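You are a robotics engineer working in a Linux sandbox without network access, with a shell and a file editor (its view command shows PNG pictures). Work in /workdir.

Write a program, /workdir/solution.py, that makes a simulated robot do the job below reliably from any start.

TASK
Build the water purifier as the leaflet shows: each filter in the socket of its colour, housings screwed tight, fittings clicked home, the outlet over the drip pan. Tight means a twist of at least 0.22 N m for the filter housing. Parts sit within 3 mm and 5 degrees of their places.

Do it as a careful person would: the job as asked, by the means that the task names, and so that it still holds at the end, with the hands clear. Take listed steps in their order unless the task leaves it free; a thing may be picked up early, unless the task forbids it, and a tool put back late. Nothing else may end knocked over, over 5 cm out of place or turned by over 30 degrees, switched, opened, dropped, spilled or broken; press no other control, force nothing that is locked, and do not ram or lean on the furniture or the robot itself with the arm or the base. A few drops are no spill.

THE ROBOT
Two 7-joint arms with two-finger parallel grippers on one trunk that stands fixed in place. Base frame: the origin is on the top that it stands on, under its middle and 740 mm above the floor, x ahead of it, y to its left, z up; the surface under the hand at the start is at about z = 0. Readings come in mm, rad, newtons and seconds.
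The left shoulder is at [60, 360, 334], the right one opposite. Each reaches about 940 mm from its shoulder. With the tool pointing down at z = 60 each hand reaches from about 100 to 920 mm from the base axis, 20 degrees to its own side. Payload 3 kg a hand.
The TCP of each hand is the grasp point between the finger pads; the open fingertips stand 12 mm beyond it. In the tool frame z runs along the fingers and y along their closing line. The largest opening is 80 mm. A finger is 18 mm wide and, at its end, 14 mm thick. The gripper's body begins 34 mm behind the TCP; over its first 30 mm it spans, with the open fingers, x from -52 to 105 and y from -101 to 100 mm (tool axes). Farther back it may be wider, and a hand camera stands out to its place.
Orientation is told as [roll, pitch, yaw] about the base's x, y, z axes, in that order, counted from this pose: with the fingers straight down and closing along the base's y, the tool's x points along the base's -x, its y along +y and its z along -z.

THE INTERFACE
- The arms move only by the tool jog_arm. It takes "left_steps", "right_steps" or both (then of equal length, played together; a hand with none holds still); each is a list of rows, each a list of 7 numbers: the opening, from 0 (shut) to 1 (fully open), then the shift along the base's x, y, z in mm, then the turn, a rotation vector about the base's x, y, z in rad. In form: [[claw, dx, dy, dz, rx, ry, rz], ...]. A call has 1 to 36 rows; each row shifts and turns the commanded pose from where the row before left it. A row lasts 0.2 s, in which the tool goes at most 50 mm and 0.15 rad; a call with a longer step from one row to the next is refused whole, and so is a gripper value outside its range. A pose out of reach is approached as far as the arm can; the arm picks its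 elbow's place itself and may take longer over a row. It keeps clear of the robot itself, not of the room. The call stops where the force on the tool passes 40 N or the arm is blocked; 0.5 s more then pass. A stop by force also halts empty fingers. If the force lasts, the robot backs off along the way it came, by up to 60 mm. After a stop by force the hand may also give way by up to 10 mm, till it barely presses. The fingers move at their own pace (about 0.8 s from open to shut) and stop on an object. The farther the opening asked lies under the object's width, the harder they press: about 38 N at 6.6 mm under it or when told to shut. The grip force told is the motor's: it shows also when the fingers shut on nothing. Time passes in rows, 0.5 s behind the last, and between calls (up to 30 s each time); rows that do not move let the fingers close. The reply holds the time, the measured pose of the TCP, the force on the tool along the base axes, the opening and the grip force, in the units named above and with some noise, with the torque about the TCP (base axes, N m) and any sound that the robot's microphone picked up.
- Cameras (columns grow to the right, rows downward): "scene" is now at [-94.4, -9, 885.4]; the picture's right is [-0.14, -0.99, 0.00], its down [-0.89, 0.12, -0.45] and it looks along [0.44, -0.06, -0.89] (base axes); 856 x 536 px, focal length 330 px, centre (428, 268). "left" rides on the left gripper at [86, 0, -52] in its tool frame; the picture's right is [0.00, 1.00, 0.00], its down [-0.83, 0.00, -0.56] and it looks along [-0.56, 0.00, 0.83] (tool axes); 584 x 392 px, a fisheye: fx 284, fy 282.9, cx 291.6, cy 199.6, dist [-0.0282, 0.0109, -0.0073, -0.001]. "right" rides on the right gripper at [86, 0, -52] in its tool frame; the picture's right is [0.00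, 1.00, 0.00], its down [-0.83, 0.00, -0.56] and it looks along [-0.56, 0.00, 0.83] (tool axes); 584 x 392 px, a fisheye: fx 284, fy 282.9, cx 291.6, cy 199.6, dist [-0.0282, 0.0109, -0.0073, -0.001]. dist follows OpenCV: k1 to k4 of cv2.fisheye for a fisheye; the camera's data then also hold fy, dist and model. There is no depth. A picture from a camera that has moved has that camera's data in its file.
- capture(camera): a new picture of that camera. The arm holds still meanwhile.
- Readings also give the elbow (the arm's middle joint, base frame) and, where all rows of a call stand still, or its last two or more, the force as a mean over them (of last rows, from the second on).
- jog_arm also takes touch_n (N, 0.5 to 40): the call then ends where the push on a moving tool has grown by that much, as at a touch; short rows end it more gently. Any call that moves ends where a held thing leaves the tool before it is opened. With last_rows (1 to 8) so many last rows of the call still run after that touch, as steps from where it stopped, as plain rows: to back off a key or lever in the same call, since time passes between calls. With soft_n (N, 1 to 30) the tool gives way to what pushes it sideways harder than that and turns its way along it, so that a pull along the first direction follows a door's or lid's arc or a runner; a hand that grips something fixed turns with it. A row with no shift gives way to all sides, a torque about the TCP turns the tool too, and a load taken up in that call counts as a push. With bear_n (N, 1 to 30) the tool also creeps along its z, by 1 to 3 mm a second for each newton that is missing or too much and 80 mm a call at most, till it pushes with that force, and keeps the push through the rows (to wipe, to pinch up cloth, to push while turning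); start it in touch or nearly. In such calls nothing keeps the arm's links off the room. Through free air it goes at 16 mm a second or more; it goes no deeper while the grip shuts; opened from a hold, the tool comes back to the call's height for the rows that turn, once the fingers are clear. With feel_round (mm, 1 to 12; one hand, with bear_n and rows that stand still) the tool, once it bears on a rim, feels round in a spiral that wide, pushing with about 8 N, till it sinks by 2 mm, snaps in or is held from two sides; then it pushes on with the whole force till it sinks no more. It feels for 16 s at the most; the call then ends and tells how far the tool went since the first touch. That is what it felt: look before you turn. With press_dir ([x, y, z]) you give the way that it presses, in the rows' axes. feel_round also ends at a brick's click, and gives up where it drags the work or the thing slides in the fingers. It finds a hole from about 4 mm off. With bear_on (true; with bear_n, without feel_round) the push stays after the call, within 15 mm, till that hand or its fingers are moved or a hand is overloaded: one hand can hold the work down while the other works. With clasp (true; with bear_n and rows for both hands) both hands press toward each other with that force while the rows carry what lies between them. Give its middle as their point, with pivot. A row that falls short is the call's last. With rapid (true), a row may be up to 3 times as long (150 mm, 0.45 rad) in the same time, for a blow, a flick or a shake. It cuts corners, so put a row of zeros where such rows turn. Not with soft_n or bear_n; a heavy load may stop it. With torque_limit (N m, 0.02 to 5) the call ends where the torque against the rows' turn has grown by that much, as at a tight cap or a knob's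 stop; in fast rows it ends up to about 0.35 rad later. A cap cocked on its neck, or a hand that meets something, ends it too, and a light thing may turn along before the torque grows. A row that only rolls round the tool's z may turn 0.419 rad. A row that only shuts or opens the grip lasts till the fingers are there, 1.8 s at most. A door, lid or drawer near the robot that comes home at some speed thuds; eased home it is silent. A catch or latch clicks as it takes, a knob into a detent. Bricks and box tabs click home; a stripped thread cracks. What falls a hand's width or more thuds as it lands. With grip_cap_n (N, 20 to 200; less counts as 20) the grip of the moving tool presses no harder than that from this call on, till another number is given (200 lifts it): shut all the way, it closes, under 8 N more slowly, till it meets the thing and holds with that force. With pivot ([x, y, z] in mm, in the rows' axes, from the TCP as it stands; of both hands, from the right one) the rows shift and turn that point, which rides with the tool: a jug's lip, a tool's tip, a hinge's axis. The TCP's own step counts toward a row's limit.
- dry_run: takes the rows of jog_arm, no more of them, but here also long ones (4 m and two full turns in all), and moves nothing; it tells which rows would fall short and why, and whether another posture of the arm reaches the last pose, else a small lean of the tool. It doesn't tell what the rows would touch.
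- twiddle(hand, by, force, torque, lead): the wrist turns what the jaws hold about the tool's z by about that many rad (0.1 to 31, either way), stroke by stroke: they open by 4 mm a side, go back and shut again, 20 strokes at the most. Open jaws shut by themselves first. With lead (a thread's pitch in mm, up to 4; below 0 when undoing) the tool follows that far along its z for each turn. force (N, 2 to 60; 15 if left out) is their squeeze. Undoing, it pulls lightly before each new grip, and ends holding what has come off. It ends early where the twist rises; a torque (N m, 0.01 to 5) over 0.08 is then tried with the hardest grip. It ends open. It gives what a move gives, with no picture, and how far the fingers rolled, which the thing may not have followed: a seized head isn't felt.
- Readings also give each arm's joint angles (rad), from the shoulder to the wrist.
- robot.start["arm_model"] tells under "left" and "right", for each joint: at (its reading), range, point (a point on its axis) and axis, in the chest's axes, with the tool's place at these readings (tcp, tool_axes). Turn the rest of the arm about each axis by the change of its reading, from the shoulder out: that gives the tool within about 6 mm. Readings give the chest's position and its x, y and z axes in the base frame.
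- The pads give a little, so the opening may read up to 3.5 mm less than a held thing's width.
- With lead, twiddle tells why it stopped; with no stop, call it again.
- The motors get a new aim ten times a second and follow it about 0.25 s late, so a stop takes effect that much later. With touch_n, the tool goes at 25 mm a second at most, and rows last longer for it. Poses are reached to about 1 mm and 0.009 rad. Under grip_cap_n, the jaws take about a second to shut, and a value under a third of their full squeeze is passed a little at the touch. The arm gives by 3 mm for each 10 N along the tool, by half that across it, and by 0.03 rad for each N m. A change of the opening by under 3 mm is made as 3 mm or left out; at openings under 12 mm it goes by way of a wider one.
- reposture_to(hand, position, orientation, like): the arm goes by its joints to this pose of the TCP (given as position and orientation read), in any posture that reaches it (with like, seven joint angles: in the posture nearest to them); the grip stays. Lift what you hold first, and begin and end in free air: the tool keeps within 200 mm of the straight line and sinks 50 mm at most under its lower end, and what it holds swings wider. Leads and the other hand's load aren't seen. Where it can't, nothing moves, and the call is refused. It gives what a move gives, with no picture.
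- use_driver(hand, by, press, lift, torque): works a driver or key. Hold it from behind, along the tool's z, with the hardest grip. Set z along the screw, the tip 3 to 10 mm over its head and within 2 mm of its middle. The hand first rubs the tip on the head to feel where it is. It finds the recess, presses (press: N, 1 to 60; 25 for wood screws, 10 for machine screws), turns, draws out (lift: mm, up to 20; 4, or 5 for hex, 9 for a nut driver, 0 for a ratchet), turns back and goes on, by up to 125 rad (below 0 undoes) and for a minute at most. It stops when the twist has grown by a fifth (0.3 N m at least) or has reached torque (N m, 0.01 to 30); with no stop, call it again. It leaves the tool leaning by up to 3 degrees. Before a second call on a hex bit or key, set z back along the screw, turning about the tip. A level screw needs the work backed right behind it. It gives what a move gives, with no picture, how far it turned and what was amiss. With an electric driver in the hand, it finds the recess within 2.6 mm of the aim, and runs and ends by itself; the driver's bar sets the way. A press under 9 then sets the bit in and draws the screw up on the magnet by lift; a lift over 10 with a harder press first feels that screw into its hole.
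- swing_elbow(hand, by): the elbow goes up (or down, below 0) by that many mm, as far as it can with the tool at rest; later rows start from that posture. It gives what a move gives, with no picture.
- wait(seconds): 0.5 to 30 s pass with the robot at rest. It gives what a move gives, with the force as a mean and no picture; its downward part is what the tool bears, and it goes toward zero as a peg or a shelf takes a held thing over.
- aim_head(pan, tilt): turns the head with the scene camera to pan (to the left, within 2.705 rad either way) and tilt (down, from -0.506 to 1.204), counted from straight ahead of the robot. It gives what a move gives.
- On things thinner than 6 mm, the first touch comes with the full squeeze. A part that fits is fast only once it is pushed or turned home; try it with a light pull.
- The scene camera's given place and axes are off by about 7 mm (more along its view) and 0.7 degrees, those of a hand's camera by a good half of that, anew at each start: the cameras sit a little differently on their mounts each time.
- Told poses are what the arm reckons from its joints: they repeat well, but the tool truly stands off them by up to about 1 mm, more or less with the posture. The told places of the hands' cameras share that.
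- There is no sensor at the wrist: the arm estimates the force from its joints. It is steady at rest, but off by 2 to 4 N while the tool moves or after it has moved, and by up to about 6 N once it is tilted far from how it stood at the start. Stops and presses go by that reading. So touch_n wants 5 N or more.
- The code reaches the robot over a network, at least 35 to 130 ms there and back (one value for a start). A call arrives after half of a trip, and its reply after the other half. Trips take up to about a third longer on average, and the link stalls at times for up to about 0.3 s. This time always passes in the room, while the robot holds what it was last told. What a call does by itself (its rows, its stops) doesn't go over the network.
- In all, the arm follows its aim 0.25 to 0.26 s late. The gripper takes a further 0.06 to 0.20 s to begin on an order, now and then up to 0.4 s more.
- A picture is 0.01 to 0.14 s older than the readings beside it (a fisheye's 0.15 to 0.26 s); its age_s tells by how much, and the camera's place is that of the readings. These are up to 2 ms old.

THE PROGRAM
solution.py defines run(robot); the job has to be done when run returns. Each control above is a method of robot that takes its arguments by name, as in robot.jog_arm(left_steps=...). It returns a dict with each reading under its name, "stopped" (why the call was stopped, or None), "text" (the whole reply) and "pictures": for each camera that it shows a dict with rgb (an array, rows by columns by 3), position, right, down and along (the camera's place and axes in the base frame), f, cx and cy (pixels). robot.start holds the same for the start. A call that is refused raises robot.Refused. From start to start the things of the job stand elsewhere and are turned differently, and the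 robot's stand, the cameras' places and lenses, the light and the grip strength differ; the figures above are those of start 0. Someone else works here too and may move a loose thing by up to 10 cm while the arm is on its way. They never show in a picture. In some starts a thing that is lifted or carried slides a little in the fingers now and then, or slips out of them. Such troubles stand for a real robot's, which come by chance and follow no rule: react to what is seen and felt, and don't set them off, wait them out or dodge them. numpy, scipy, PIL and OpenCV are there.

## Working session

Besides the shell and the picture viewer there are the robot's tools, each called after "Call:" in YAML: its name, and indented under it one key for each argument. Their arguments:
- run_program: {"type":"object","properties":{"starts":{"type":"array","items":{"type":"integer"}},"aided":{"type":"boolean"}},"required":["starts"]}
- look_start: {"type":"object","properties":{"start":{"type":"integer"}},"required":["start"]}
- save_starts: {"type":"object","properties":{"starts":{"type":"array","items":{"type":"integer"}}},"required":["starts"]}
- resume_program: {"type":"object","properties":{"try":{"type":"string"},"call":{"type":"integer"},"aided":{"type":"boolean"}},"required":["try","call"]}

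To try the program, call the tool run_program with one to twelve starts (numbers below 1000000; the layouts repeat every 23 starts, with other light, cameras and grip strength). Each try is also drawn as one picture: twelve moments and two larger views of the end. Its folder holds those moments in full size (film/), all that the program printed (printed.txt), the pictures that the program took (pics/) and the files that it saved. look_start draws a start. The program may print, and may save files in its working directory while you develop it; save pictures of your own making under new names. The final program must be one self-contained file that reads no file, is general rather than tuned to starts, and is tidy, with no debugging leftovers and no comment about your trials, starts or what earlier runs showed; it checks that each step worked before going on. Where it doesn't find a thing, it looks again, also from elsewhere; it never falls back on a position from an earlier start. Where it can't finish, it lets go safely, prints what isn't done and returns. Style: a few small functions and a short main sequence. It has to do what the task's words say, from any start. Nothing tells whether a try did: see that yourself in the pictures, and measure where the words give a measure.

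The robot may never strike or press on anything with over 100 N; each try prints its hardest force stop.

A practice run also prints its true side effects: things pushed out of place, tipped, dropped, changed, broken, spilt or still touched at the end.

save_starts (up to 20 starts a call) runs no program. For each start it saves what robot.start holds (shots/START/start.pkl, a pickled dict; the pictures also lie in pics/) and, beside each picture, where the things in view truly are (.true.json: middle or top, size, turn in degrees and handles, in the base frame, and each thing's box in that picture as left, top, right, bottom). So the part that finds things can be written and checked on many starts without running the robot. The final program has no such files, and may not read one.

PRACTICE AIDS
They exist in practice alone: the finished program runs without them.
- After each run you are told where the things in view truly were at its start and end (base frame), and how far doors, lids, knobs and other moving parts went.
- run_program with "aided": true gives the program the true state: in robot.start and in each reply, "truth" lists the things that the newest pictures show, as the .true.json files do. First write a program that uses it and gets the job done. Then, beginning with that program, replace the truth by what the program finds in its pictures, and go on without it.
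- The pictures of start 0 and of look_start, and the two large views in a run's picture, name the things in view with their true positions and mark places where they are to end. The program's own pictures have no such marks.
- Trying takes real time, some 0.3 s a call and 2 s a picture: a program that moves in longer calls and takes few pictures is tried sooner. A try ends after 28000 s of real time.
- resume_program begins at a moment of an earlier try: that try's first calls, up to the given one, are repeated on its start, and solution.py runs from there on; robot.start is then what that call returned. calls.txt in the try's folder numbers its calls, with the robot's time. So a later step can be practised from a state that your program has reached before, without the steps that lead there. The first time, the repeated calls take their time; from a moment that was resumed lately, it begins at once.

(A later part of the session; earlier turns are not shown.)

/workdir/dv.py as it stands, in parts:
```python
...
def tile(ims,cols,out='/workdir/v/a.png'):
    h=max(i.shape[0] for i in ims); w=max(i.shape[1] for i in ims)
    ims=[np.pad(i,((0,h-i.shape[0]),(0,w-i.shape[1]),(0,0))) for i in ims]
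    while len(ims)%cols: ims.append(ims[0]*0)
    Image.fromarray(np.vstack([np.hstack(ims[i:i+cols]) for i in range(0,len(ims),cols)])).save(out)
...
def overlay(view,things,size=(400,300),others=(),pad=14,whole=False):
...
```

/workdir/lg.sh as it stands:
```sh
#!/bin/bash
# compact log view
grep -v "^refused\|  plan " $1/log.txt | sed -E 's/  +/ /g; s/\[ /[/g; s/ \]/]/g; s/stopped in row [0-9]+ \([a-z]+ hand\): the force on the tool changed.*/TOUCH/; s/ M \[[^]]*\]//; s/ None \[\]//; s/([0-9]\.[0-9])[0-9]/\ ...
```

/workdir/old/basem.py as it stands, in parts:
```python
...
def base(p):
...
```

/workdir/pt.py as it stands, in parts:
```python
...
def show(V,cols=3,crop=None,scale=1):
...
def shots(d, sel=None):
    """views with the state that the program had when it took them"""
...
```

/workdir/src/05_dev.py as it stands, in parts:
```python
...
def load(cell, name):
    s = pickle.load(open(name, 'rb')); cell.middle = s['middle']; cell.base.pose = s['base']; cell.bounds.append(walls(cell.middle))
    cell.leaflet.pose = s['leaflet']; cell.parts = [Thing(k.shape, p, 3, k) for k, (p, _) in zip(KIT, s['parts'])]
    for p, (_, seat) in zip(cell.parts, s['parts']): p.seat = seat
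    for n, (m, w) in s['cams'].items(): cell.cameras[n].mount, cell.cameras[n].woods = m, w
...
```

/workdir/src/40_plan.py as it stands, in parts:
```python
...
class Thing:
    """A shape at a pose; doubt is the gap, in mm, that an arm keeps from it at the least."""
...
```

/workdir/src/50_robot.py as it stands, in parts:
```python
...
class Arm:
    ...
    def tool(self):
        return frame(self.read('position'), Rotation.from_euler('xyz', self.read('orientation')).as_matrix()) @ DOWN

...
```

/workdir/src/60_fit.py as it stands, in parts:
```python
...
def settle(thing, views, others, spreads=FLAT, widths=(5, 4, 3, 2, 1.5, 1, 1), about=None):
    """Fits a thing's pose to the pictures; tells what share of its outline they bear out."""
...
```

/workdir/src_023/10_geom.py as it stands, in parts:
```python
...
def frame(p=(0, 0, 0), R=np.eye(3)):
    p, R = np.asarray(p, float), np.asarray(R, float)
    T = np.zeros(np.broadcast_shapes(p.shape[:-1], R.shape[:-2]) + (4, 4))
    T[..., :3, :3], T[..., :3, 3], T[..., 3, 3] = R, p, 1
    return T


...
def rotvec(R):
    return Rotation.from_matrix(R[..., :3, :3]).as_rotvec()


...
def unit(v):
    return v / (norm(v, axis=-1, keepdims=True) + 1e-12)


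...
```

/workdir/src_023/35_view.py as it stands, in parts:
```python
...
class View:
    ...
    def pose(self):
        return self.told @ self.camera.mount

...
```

```bash
cd /workdir; ./lg.sh runs/025_start27 150 | awk '/STEP gasket 4/{f=1} f' | head -48; echo ......; ./lg.sh runs/025_start43 150 | awk '/STEP gasket 3/{f=1} f' | head -40
```

```text
STEP gasket 4 t208
 take gasket right t208 grasp 3 w 4.8 lean 22 hover 90 open 19.8
 sight gasket [0.8] [0.5 -0.1 0.0] err [-0. -0.6 0.2]
 gap 3.8 20.6 [-0.0 -0.7 -0.0 -0.1 -0.2 -0.0]
 held 0.7 [1.4 0.2 0.8 1.5 2.8 -2.9] [1 0 0 0 0 1] fit err [-0.2 1.4 -0.1] pick err [-0.9 -0.2 -0.9]
 whole 0.6 n62 [0.1 -0.5] true [0.5 0.] 0.3
 close 0.5 [-0.0 -0.6 0.2]
 touch t234 [0.5 -0.1 -2.1 -0.1 -0.3 -0.1] F [-0.7 0.6 2.9] gap 3.8 TOUCH
 base 0.7 [0.4 -0. -0.2] true [0.5 0.] 0.3
 sits 0.2 [-1.1 0.2 0.5 -0.0 -0.1 -0.]
 hangs 0.8
 refind base 0.9 [-0.0 0.0 0.0 0.0 -0. 0.0]
 true [0.5 -0.1] 0.2
 sits 0.3 [6.1 3.3 1.3 -0.3 0.5 -0.]
 hangs 0.7
!! the gasket does not sit in its place t256
 refind base 0.9 [0.0 -0.1 0.0 0.0 -0.0 0.0]
 true [0.6 -0.1] 0.2
 search 190 []
STEP gasket 4 t291
 take gasket right t291 grasp 10 w 4.8 lean 16 hover 90 open 19.8
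 sight gasket [0.9] [-0.0 0.0 -0.0] err [-0.3 0.1 -0.]
 gap 0.0 28.4 [0.1 0.1 -0.0 0.0 0.0 0.0]
!! the fingers did not close on the gasket t310
 refind base 0.9 [0.0 -0.0 0. 0.0 -0.0 -0.0]
 true [0.6 -0.1] 0.3
 left? gasket [383.6 111.0 58.9] 0.4 [np.float64(0.8), np.float64(0.8), np.float64(0.8)] err [0.7 -0.9 15.]
 search 190 []
STEP gasket 4 t340
 take gasket right t340 grasp 8 w 4.8 lean 11 hover 90 open 19.8
 sight gasket [0.4] [-5.7 0.8 -0.0] err [-5.2 -0.2 15.]
 gap 0.0 4.0 [0.1 -0.3 -1.3 0.1 -0.2 0.0]
!! the fingers did not close on the gasket t359
 refind base 0.9 [-0.0 -0.0 -0.0 0.0 -0.0 -0.0]
 true [0.6 -0.1] 0.3
 left? gasket [377.8 111.8 58.9] 0.3 [np.float64(0.8), np.float64(0.8), np.float64(0.8)] err [-5.2 -0.2 15.]
 search 190 []
STEP gasket 4 t388
 take gasket right t388 grasp 2 w 4.8 lean 8 hover 90 open 19.8
 sight gasket [0.4] [6.7 -3.6 -0.] err [1.7 -3.8 15.]
!! the right hand was hindered: TOUCH
 refind base 0.9 [0.0 -0.1 0.0 0.0 -0.0 0.0]
 true [0.7 -0.] 0.2
 left? gasket [384.6 108.1 58.9] 0.3 [np.float64(0.9), np.float64(0.8), np.float64(0.9)] err [1.7 -3.8 15.]
 search 190 []
STEP gasket 4 t438
 take gasket left t438 grasp 10 w 4.8 lean 25 hover 90 open 19.8
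 sight gasket [0.3] [0. 0. 0.] err [1.7 -3.8 15.]
......
STEP gasket 3 t287
 take gasket right t287 grasp 2 w 4.8 lean 15 hover 90 open 19.8
 sight gasket [0.9] [-0.5 -0.3 0.0] err [0. -0. 0.1]
 gap 3.6 21.4 [-0.3 0.8 -0.7 -0.1 -0.1 0.2]
 held 0.7 [0.0 0.5 1.8 0.8 -1.4 1.5] [0 0 1 0 0 0] fit err [-0.5 -1.2 1.8] pick err [-0.1 -1.5 0.]
 whole 0.7 n26 [-0.9 -0.5] true [-1.3 -0.6] 0.1
 close 0.7 [-0.9 -0.5 0.3]
 touch t317 [0.0 -0.5 1.6 0.0 -0.0 0.0] F [-1.2 -0.5 0.8] gap 3.6 TOUCH
 base 0.8 [0.7 -0.5 0.0] true [-1.3 -0.6] 0.1
 sits 0.5 [-3.9 -0.5 0.9 -0.6 -0.0 0.0]
 hangs 0.8
 refind base 0.9 [0.6 -0.1 -0.0 0.0 -0.0 0.1]
 true [-1.2 0.1] -0.1
 sits 0.7 [1.5 1.3 3.9 0.4 -0.8 0.0]
 hangs 0.9
!! the gasket does not sit in its place t337
 refind base 0.9 [-0.2 -0.1 -0.0 0.0 -0.0 -0.0]
 true [-1.1 -0.2] 0.0
 search 190 []
STEP gasket 3 t388
 take gasket right t388 grasp 8 w 4.8 lean 3 hover 90 open 19.8
 sight gasket [0.6] [0.4 1.0 0.0] err [2.2 0.6 -2.5]
 * jog_arm t407 stopped in row 4 (right hand): the force on the tool passed its limit at 40 N (the readings are from after the stop); the commanded po
!! the right hand was hindered: stopped in row 4 (right hand): the force on the tool passed its limit at 40 N (the readings are from after the stop); 
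 refind base 0.9 [0.1 0.1 -0.0 0.0 -0.0 0.0]
 true [-1.2 -0.] -0.0
 search 190 []
STEP gasket 3 t453
 take gasket left t453 grasp 0 w 4.8 lean 3 hover 90 open 19.8
 sight gasket [0.4] [-4.3 2.3 -0.0] err [-2.2 3. 11.5]
 * jog_arm t465 stopped in row 4 (left hand): the force on the tool passed its limit at 40 N (the readings are from after the stop); the commanded pos
!! the left hand was hindered: stopped in row 4 (left hand): the force on the tool passed its limit at 40 N (the readings are from after the stop); th
 refind base 0.9 [0.0 0.0 -0.0 0. -0. 0.0]
 true [-1.3 -0.] -0.0
 search 190 []
STEP gasket 3 t501
 take gasket right t501 grasp 2 w 4.8 lean 12 hover 90 open 19.8
 sight gasket [0.4] [1.7 -5.4 -0.0] err [-0.5 -2.4 11.5]
!! the right hand was hindered: TOUCH
 refind base 0.9 [-0.0 -0.0 -0.0 0.0 -0. 0.]
```

```bash
cd /workdir; cat > gs.sh <<'E'
for d in "$@"; do echo $d; ./lg.sh $d 220 | awk '/STEP/{f=($2=="gasket")} f' | awk '/take/{printf "\n%s g%s l%s", substr($3,1,1),$6,$10} /^ gap/{printf " gap %s",$2} /held/{s=$0; sub(/ held /,"",s); printf " H %s",s} /close /{printf " C%s",substr($0,7)} /touch/{printf " T %s %s %s",$3,$4,$5} /hangs/{printf " h%s",$2} /sits/{printf " s%s",$2} /!!/{printf " !!%s",substr($0,7,22)}' | grep ' H ' | sed 's/err //g' | cut -c1-210; done
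E
bash gs.sh runs/025_start{5,34,29,39,27,43}
```

```text
runs/025_start5
l g10 l15 gap 4.4 H 0.8 [-0.3 -0.4 0.5 -0.6 -2.9 -1.2] [0 0 0 0 0 0] fit [1.4 -0.8 0.1] pick [2. -0.5 -0.4] C 0.7 [1.0 -0.0 0.1] T [0.1 -0.4 -2.4 s0.7 h0.5
l g10 l15 gap 4.2 H 0.8 [0.0 -0.2 0.3 -1.2 -2.7 -2.6] [0 0 0 0 0 1] fit [1.2 -1.4 0.4] pick [1.4 -1.3 0.1] C 0.7 [0.6 -0.6 0.2] T [0.7 -0.1 -2.0 s0.9 h0.5
r g10 l15 gap 3.9 H 0.8 [3.5 0.3 -3.3 0.1 -6.3 0.5] [1 0 1 0 1 0] fit [0.4 0.7 0.1] pick [-0.9 -2.1 3.4] C 0.7 [0.2 1.5 0.6] T [-0.0 -0.2 -5.7 s0.6 h0.4
l g15 l52 gap 3.2 H 0.8 [-2.1 -1.4 -3.6 -3.4 1.2 -2.5] [1 1 1 0 0 1] fit [0.7 -0.3 -1.1] pick [2.7 0.9 2.6] C 0.7 [0.1 0.0 0.5] T [0.2 -0.1 -5.8 s0.5 h0.5
runs/025_start34
l g10 l15 gap 3.7 H 0.7 [2.0 0.0 0.1 -0.8 -6.7 -1.6] [1 0 0 0 1 0] fit [0.6 -0.9 -0.7] pick [-0.6 0.2 -0.8] C 0.7 [0.0 -0.1 0.3] T [-0.4 -0.0 -2.8 s0.7 h0.9 s0.2 h0.8 !! gasket does not sit i
l g2 l34 gap 4.8 H 0.8 [0.4 0.0 0.6 1.2 -3.9 2.7] [0 0 0 0 0 1] fit [1.4 0.6 -0.6] pick [1.3 0.6 -1.3] C 0.7 [0.5 0.1 0.5] T [0.7 0.1 -2.1 s0.7 h0.4
l g10 l15 gap 4.1 H  * reposture_to t242 stopped (left hand): thething left the tool; the commanded pose is now the measured one ['heard: thud'] !! gasket slipped out of
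l g10 l15 gap 4.1 H 0.6 [4.1 -0.0 -3.1 -0.1 -9.5 -0.1] [1 0 1 0 1 0] fit [1. -1.3 -2.7] pick [-1.5 1.1 0.5] C 0.7 [0.2 -0.1 0.4] T [-0.1 -0.2 -5.4 s0.8 h0.6
l g10 l15 gap 3.7 H 0.8 [3.6 0.0 -3.7 0.0 -6.2 0.4] [1 0 1 0 1 0] fit [1.3 -0.3 -0.6] pick [-1.8 0.5 3.1] C 0.7 [0.6 0.1 0.6] T [-0.3 0.2 -5.6 s0.4 h0.8 s0.5 h0.7 !! gasket does not sit i
r g8 l20 gap 4.8 H 0.8 [0.0 -0.2 2.5 -0.5 1.0 0.1] [0 0 1 0 0 0] fit [1. 0.2 -0.6] pick [0.7 0.2 -3.1] C 0.7 [0.3 -0.5 0.1] T [0.3 -0.3 -0.8 s0.8 h0.4
r g3 l22 gap 3.1 H 0.8 [-2.1 0.2 -0.8 -0.0 -0.5 -0.0] [1 0 0 0 0 0] fit [0.3 0.2 -0.3] pick [2. 1.6 0.5] C 0.6 [0.0 -0.6 0.0] T [0.3 0.4 -2.9 s0.8 h0.4
runs/025_start29
r g2 l15 gap 4.1 H  * jog_arm t120 stopped in row 4 (right hand): thething left the tool; the commanded pose is now the measured one [] !! gasket slipped out of
l g10 l15 gap 4.1 H 0.7 [2.4 -0.1 -2.1 -1. -4.6 -1.8] [1 0 1 0 0 1] fit [-0.2 -1.3 -2.1] pick [-1.6 0.2 0.1] C 0.7 [0.1 -0.0 0.2] T [-1.6 -0.1 -4.9 s0.7 h0.9 s0.1 h0.8 !! gasket does not sit i
r g0 l30 gap 4.8 H 0.6 [0.7 0.0 0.7 1.1 1.3 -1.1] [1 0 0 0 0 0] fit [-0.1 1.5 -1.2] pick [-0.5 0.8 -2.] C 0.7 [-0.6 0.2 0.6] T [0.6 0.7 -3.5 s0.8 h0.4
r g10 l15 gap 4.8 H 0.6 [-0.5 -0.2 -1.3 -0.9 -2.7 -1.9] [0 0 1 0 0 1] fit [1.8 0.2 -1.4] pick [2.4 0.7 -0.1] C 0.7 [-0.3 0.0 0.1] T [0.0 0.3 -2.5 s0.5 h0.9 s0.8 h0.9 !! gasket does not sit i
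runs/025_start39
l g10 l15 gap 4.2 H 0.8 [-1.1 -0.2 0.2 -1.0 -3.1 -2.2] [1 0 0 0 0 1] fit [0.1 -0.6 -0.] pick [1.4 -1.1 -0.3] C 0.7 [0.4 -0.4 0.0] T [0.0 -0.2 -0.2 s0.7 h0.4
l g4 l30 gap 3.1 H 0.7 [0.7 -0.1 -0.9 0.2 -1.2 0.3] [1 0 0 0 0 0] fit [0.5 0. -0.7] pick [0.2 0.6 0.2] C 0.7 [0.1 -0.2 0.2] T [-0.0 0.1 -2.0 s0.9 h0.7
l g11 l22 gap 3.6 H 0.8 [-0.1 -0.5 2.4 -2.1 0.1 3.6] [0 0 1 0 0 1] fit [0.4 0.6 1.4] pick [0.9 0.6 -1.1] C 0.5 [0.3 -0.9 0.6] T [-0.0 1.1 0.8 s0.8 h0.4
r g7 l52 gap 2.5 H 0.8 [-1.8 0.3 1. 1.1 2.4 0.8] [1 0 0 0 0 0] fit [0.4 0.2 0.7] pick [2. 0.8 -0.3] C 0.7 [0.3 0.6 0.1] T [0.1 0.4 -0.0 s0.5 h0.4
runs/025_start27
l g4 l30 gap 3.4 H 0.8 [-1.6 1.2 1.3 3.6 -1.3 4.9] [1 1 1 0 0 1] fit [0.5 -0.1 0.3] pick [2.2 -1.1 -0.9] C 0.7 [-0.0 0.3 0.6] T [0.5 -0.3 -1.6 s0.6 h0.4
l g10 l15 gap 4.2 H 0.7 [0.1 -0.2 1.1 -1.2 -4.4 -2.8] [0 0 0 0 0 1] fit [-0.2 -0.3 0.2] pick [0. -0.3 -0.9] C 0.7 [-0.0 -0.3 0.2] T [-0.3 -0.5 -0.8 s0.9 h0.5
l g2 l15 gap 3.4 H 0.8 [-0.2 0.1 0.3 1.2 -2.0 2.4] [0 0 0 0 0 1] fit [0.8 0.3 0.2] pick [1.1 0.1 -0.1] C 0.7 [0.1 -0.3 0.7] T [0.5 -0.0 -3.0 s0.7 h0.4
r g3 l22 gap 3.8 H 0.7 [1.4 0.2 0.8 1.5 2.8 -2.9] [1 0 0 0 0 1] fit [-0.2 1.4 -0.1] pick [-0.9 -0.2 -0.9] C 0.5 [-0.0 -0.6 0.2] T [0.5 -0.1 -2.1 s0.2 h0.8 s0.3 h0.7 !! gasket does not sit i
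runs/025_start43
l g10 l15 gap 4.7 H 0.8 [-0.3 -0.3 -1.8 -1.6 -5.0 -3.6] [0 0 1 0 0 1] fit [0.5 -1.3 -1.6] pick [1.2 -1.4 0.2] C 0.7 [-0.1 -0.1 0.3] T [0.2 0.4 -3.6 s0.5 h0.9 s0.5 h0.8 !! gasket does not sit i
r g2 l18 gap 4.7 H 0.8 [-0.8 0.1 0.2 0.5 0.7 1.3] [1 0 0 0 0 0] fit [0.7 1.3 -1.2] pick [1.4 1.6 -1.5] C 0.7 [-0.6 -0.5 0.4] T [0.6 -0.0 -2.6 s0.8 h0.4
l g10 l15 gap 4.0 H 0.6 [1. -0.4 1.5 -1.4 -3.4 -2.8] [1 0 1 0 0 1] fit [0.8 0.1 -0.1] pick [0.3 0.8 -1.7] C 0.7 [-0.3 -0.7 0.2] T [0.4 -0.2 -1.3 s0.9 h0.6
r g2 l15 gap 3.6 H 0.7 [0.0 0.5 1.8 0.8 -1.4 1.5] [0 0 1 0 0 0] fit [-0.5 -1.2 1.8] pick [-0.1 -1.5 0.] C 0.7 [-0.9 -0.5 0.3] T [0.0 -0.5 1.6 s0.5 h0.8 s0.7 h0.9 !! gasket does not sit i
```

```bash
cd /workdir; ./lg.sh runs/025_start34 170 | awk '/STEP jumper 3/{f=1} f' | grep -v "refind\|^ true" | head -30; for s in 5 34 39; do grep -h '!!' runs/025_start$s/log.txt | cut -c1-80 | tr '\n' ';'; echo; done; grep -h posture runs/025_start*/log.txt | sed -E 's/ +/ /g' | head -8
```

```text
STEP jumper 3 t1623
 take jumper left t1623 grasp 32 w 10 lean 0 hover 45 open 19
 sight jumper [0.7 0.3] [-1.3 0.4 0.0] 
 gap 8.8 18.9 [0.0 -0.1 -0.5 -0. 0.1 0.0]
 posture [0.3 -0.6 0.2 2.9 2.3 -0.3 0.2] [1.1 -1.4 -0.0 2.9 2.1 -0.4 -0.0] [0.9 -1.4 -0.1 2.8 2.6 -0.3 -0.7]
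 held 0.7 [1.2 1.3 0.0 0.3 -1.0 1.7] [1 1 0 0 0 0] fit pick 
 down t1667 [-0.7 2.0 0.0 0.1 -0. 0.1] F [-1.5 0.3 1.5] gap 9.2 TOUCH
 sight jumper [0.9 0.4] [-1.1 0.4 0.0] 
 take jumper right t1671 grasp 5 w 57 lean 47 hover 90 open 72
 sight jumper [0.9 0.4] [-0.1 -1.3 0.0] 
 gap 56.1 18.6 [0.6 -0.2 -0.3 0.1 -0.0 0.1]
 held 0.6 [0.2 2.3 -2.4 4.1 -0.2 0.0] [0 1 1 0 0 0] fit pick 
 down t1702 [0.4 -0.4 1.3 0.0 -0.1 0.0] F [-0.3 2. 0.5] gap 55.8 TOUCH
 sight jumper [0.7] [1.0 0.4 0.0] 
 take jumper right t1706 grasp 0 w 57 lean 0 hover 90 open 72
 sight jumper [0.8] [-0.0 0.0 0.0] 
 gap 58.1 17.3 [-0.2 0.2 0.3 0.1 -0.1 0.1]
 * reposture_to t1728 stopped (right hand): the held thing left the tool; the commanded pose is now the measured one []
!! the jumper slipped out of the fingers t1728
 search 190 [('jumper', None)]
 search 2000 [('jumper', None)]
STEP jumper 3 t1802
!! no jumper is to be seen t1802
 search 190 [('jumper', None)]
 search 2000 [('jumper', None)]
STEP jumper 3 t1888
!! no jumper is to be seen t1888
 search 190 [('jumper', None)]
 search 2000 [('jumper', None)]
STEP jumper 3 t1970
!! the right hand did not get to its place t326;!! the right hand did not get to its place t412;!! the housing slipped out of the fingers t972;!! the jumper is not where it was t1291;!! the right hand did not get to its place t1653;
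!! the gasket does not sit in its place t160;!! the gasket slipped out of the fingers t242;!! the gasket does not sit in its place t335;!! the right hand did not get to its place t607;!! the housing is not where it was t1084;!! the right hand did not get to its place t1327;!! the jumper slipped out of the fingers t1438;!! the right hand did not get to its place t1536;!! the jumper slipped out of the fingers t1728;!! no jumper is to be seen t1802;!! no jumper is to be seen t1888;!! no jumper is to be seen t1970;!! no jumper is to be seen t2037;!! no jumper is to be seen t2116;!! no jumper is to be seen t2192;!! no jumper is to be seen t2271;!! no jumper is to be seen t2354;
!! the housing is not where it was t627;!! the jumper does not go into its seat t1060;!! the fingers did not close on the jumper t1183;!! the left hand did not get to its place t1591;
 * reposture_to t242 stopped (left hand): the held thing left the tool; the commanded pose is now the measured one ['heard: thud']
 posture [ 0.3 -0.7 -0.01 2.09 0.13 1.31 -0.3 ] [ 0.14 -0.86 -0.63 2.39 1.2 0.55 -0.67] [-0.48 -0.64 -0.27 2.36 1.52 0.96 -0.77]
 posture [ 0.35 -0.67 0.24 2.9 2.36 -0.32 0.26] [ 1.17 -1.49 -0.08 2.94 2.1 -0.47 -0.07] [ 0.92 -1.43 -0.18 2.82 2.67 -0.33 -0.75]
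 * reposture_to t1728 stopped (right hand): the held thing left the tool; the commanded pose is now the measured one []
 posture [ 0.56 -1.43 0.26 2.68 0.19 0.59 0.28] [ 1.07 -1.53 0.64 2.37 0.24 0.89 0.39] [ 2.11 -0.93 0.38 2.29 -0.96 1.29 1.25]
 posture [ 1.63 -0.66 0.95 1.73 -0.09 1.76 0.56] [ 1.35 -1.13 0.69 1.32 -0.03 1.9 0.49] [ 1.91 -0.6 1.03 1.27 -0.69 2.1 0.96]
 posture [ 1.38 -0.92 0.65 1.34 -0.83 2.02 0.69] [ 0.69 -1.35 0.18 1.42 -0.8 1.83 0.34] [ 1.11 -1.2 0.5 1.38 -1.24 2.14 0.51]
 posture [ 1.63 -0.41 1.12 2.28 -0.1 0.83 1.13] [ 1.19 -1.02 0.8 1.95 -0. 0.55 1.3 ] [ 1.69 -0.67 0.65 1.9 -0.83 0.74 1.81]
```

```bash
cd /workdir; cat > t39.py <<'E'
from pt import *
import sys
R=[];VV=[]
for d in sorted(glob.glob('runs/025_start*')):
    for v in shots(d,lambda r:r['name'] in r['loads'] and r['loads'][r['name']][0]<4):
        seats=v.base.pose@np.array(SEATS); k=norm(seats[:,:2,3]-v.load.pose[:2,3],axis=1).argmin()
        if norm(seats[k,:2,3]-v.load.pose[:2,3])>8: continue
        tr=[t for t in v.truth if t['name']=='gasket' and norm(np.array(t['centre'])-v.load.middle)<12]; tb=[t for t in v.truth if 'base' in t['name']]
        if not tr or not tb: continue
        tr=tr[0]; tb=tb[0]
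        # pinch frame: y from ring centre to pinch
        y=unit((v.tool[:3,3]-v.load.middle)*(1,1,0)); y=v.tool[:3,1]*np.sign(v.tool[:3,1]@y); F=np.array([np.cross(y,[0,0,1]),y,[0,0,1]])
        tseat=np.r_[tb['centre'][:2],0]+(seats[k]-v.base.pose)[:3,3]
        row=[F@(np.array(tr['centre'])-v.load.middle)]
        for sp in ((4,.3,4,.012,.1,.05),(4,3,4,.1,.1,.05)):
            g=Thing(GASKET.shape,v.load.pose,0,GASKET); s=settle(g,[v],[],sp,(10,7,5,3,2,1.5,1,1),v.tool); row.append(F@(g.middle-np.array(tr['centre'])))
        sock=Thing([BASE[1+k]],v.base.pose,0); s2=settle(sock,[v],[g],(3,3,.01,.001,.001,.001),(6,4,3,2,1.5,1,1),frame(seats[k,:3,3]))
        se=F@((sock.pose@SEATS[k])[:3,3]-tseat)
        print(d[-2:],v.k,'g%d'%v.hold[1],'tilt',tr['tilt'],'true-pick',row[0].round(1),'tight',row[1].round(1),'free',row[2].round(1),'%.2f'%s,(F@np.degrees(rotvec(g.pose@inv(v.load.pose)))).round()[:2],'sock',se[:2].round(1),'%.2f'%s2)
        R.append(np.r_[row[0],row[1],row[2],se[:2],row[2][:2]-se[:2]]); VV.append((v,g,sock))
R=np.array(R); print(R.mean(0)); print(R.std(0))
tile([overlay(v,[g],(400,330)) for v,g,s in VV[:24:4]],3)
E
python t39.py | sed -E 's/ +/ /g'
```

```text
27 21 g4 tilt 2 true-pick [ 2.2 -1.1 0.9] tight [-0.5 0.1 0.2] free [-0.6 -0. -0.2] 0.84 [-5. 1.] sock [ 0.6 -0.6] 0.62
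27 24 g10 tilt 3 true-pick [-0.3 0.2 0.9] tight [ 0.1 -0.3 0.2] free [ 0.2 -0.4 -0.8] 0.76 [-5. -3.] sock [ 0.1 -0.7] 0.80
27 27 g2 tilt 0 true-pick [0.9 0.6 0.1] tight [-0.6 -0.7 0.2] free [-0.9 -0.9 -0.6] 0.84 [-3. 2.] sock [-0.2 -0.1] 0.86
27 30 g3 tilt 3 true-pick [-0.6 0.7 0.9] tight [-1.1 -0.8 -0.1] free [ 0. -0.1 0.3] 0.71 [-1. -3.] sock [ 0.6 -0.2] 0.75
29 28 g10 tilt 2 true-pick [ 1.3 1. -0.1] tight [ 0.8 -1. -2.1] free [ 0.2 -0.5 -1.3] 0.78 [-1. -4.] sock [ 0.2 -0.6] 0.77
29 40 g0 tilt 3 true-pick [0.4 0.8 2. ] tight [-1.3 -0.8 -1.2] free [-0.7 -0.4 -0.7] 0.70 [-2. -2.] sock [ 1. -0.5] 0.79
29 43 g10 tilt 1 true-pick [-2.4 0.6 0.1] tight [ 1.7 -0.8 -1.5] free [ 0.7 0.4 -0.5] 0.75 [-3. -2.] sock [-0. -0.] 0.83
34 21 g10 tilt 4 true-pick [0.6 0.3 0.8] tight [ 1. -0.2 -0.7] free [ 1. -0.1 -1.3] 0.79 [-5. -5.] sock [0.6 0. ] 0.70
34 33 g2 tilt 2 true-pick [1.3 0.6 1.3] tight [-1.5 -0.6 -0.7] free [-1.8 -0.9 -1.4] 0.88 [-3. 4.] sock [-0.8 -1.1] 0.58
34 43 g10 tilt 8 true-pick [ 1.8 0.3 -0.5] tight [ 1.7 -0.3 -3. ] free [ 0.8 0.5 -1.5] 0.74 [-1. -8.] sock [0.5 0.2] 0.80
34 46 g10 tilt 5 true-pick [ 1.9 0. -3.1] tight [ 1.4 -0.1 -0.8] free [ 1.6 -0.2 -1.5] 0.85 [-2. -7.] sock [1. 0.3] 0.87
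34 58 g8 tilt 2 true-pick [-0.5 0.5 3.1] tight [ 0.6 -0.8 -0.6] free [ 1.4 -1.3 -1.6] 0.80 [-2. 1.] sock [ 0. -0.5] 0.84
34 61 g3 tilt 1 true-pick [ 2.5 -0.3 -0.5] tight [-0.4 0. -0.3] free [-0.5 0. -0.4] 0.81 [0. 1.] sock [0.3 0.2] 0.69
39 21 g10 tilt 1 true-pick [-1.8 0.2 0.3] tight [ 0.4 -0.5 -0.1] free [ 1.2 -1.1 -1.9] 0.88 [-3. -3.] sock [ 0.2 -0.5] 0.65
39 24 g4 tilt 1 true-pick [-0.3 0.5 -0.2] tight [-0.4 -0.4 -0.7] free [-0.4 -0.3 -1.6] 0.81 [-3. 1.] sock [ 0.2 -0.1] 0.79
39 27 g11 tilt 3 true-pick [ 0.1 -1.1 1.1] tight [-0.3 0.6 1.3] free [0. 0.4 1.2] 0.86 [-2. 0.] sock [ 1.6 -1. ] 0.80
39 30 g7 tilt 0 true-pick [ 2.1 -0.3 0.3] tight [-0.5 0. 0.7] free [-0.5 0.2 0.7] 0.84 [-2. -3.] sock [-0.2 -0.7] 0.87
43 21 g10 tilt 2 true-pick [-1.7 0.6 -0.2] tight [ 1.1 -0.8 -1.7] free [ 0.6 -0.3 -1.1] 0.86 [-3. -4.] sock [0.4 0.1] 0.76
43 33 g2 tilt 3 true-pick [2.1 0.7 1.5] tight [-1.3 -0.7 -1.2] free [-1.5 -1. -1.8] 0.87 [-2. -1.] sock [-0.6 0. ] 0.74
43 36 g10 tilt 2 true-pick [ 0.1 -0.8 1.7] tight [ 0.7 0.4 -0.3] free [ 0.6 0.7 -1. ] 0.78 [-5. -3.] sock [1.3 0.3] 0.81
43 39 g2 tilt 0 true-pick [-1.1 -1. -0. ] tight [1.1 0.5 1.7] free [ 0.3 -0.3 -0.1] 0.76 [-2. 2.] sock [-0.5 0.1] 0.85
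t5 21 g10 tilt 1 true-pick [-2.1 -0. 0.4] tight [ 1.6 -0.4 0. ] free [ 2.1 -0.9 -1.1] 0.83 [-2. -3.] sock [ 1.2 -0.4] 0.75
t5 24 g10 tilt 1 true-pick [-1.8 0.5 -0.1] tight [ 1.8 -0.7 0.4] free [ 2. -0.8 -0.3] 0.78 [-3. -2.] sock [ 1.4 -0.8] 0.86
t5 27 g10 tilt 5 true-pick [ 2.3 0.3 -3.4] tight [0.7 0. 0.1] free [ 0.8 -0. -0.2] 0.80 [-1. -6.] sock [1.2 0.1] 0.87
t5 30 g15 tilt 1 true-pick [-2.7 -0.9 -2.6] tight [ 0.7 -0.3 -1.3] free [ 0.6 -0.7 -1.5] 0.87 [-2. 0.] sock [-0.1 -0.6] 0.87
[ 0.17 0.12 0.18 0.31 -0.34 -0.46 0.3 -0.32 -0.81 0.4 -0.29 -0.1 -0.03]
[1.61 0.63 1.46 1. 0.44 1.02 0.98 0.52 0.78 0.63 0.42 0.83 0.54]/workdir/src/40_plan.py:43: RuntimeWarning: divide by zero encountered in divide
  np.minimum.at(room, i, gap / self.doubt[j])
```

```bash
cd /workdir; cat > t40.py <<'E'
from pt import *
import sys
d=sys.argv[1]; t0,t1=map(float,sys.argv[2:4]); n=int(sys.argv[4])
V=list(shots(d,lambda r:t0<=r['reading']['time']<=t1))[:n]; print([(v.k,round(v.t)) for v in V]); show(V,3,scale=.8)
E
python t40.py runs/025_start34 1728 1760 6; for s in 5 34 39; do ./lg.sh runs/025_start$s 150 | grep -B2 'slipped' | cut -c1-130; done
```

```text
[(150, 1740), (151, 1743), (152, 1746), (153, 1750), (154, 1753), (155, 1756)]
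 gap 57.1 37.9 [0.8 -0.4 -0.1 0.1 -0.3 0.0]
 * jog_arm t972 stopped in row 4 (left hand): the held thing left the tool; the commanded pose is now the measured one []
!! the housing slipped out of the fingers t972
 gap 4.1 18.8 [-0.5 -0.0 -0.4 -0.4 0.1 -0.2]
 * reposture_to t242 stopped (left hand): the held thing left the tool; the commanded pose is now the measured one ['heard: thud']
!! the gasket slipped out of the fingers t242
--
 gap 56.1 18.2 [-0.5 -0.2 0.2 0.0 0. 0.1]
 * jog_arm t1438 stopped in row 4 (left hand): the held thing left the tool; the commanded pose is now the measured one []
!! the jumper slipped out of the fingers t1438
--
 gap 58.1 17.3 [-0.2 0.2 0.3 0.1 -0.1 0.1]
 * reposture_to t1728 stopped (right hand): the held thing left the tool; the commanded pose is now the measured one []
!! the jumper slipped out of the fingers t1728
```

View /workdir/v/a.png

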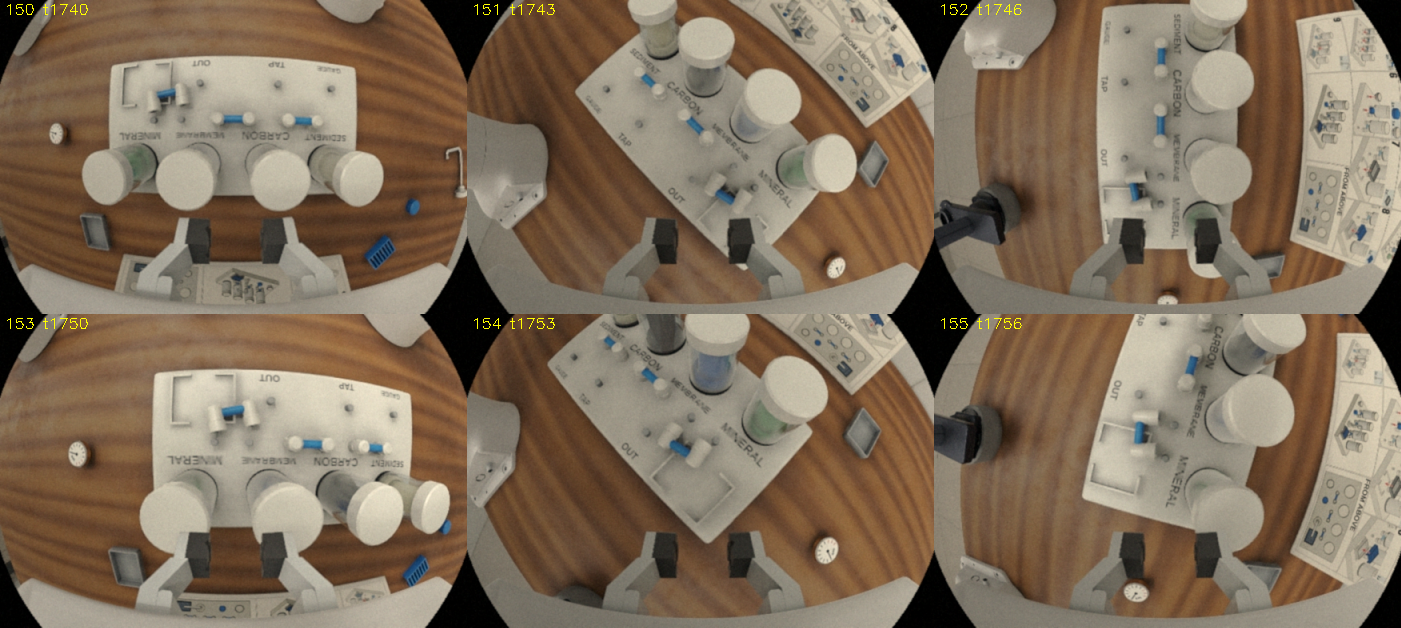

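```bash
cd /workdir; wc -l src/*.py
```

```text
   21 src/00_head.py
   39 src/05_dev.py
  116 src/10_geom.py
  110 src/20_arm.py
  111 src/30_kit.py
  100 src/35_view.py
  116 src/40_plan.py
  166 src/50_robot.py
  214 src/60_fit.py
  159 src/70_survey.py
   71 src/75_search.py
   89 src/80_choose.py
  107 src/85_handle.py
  128 src/88_seat.py
  160 src/90_build.py
 1707 total
```

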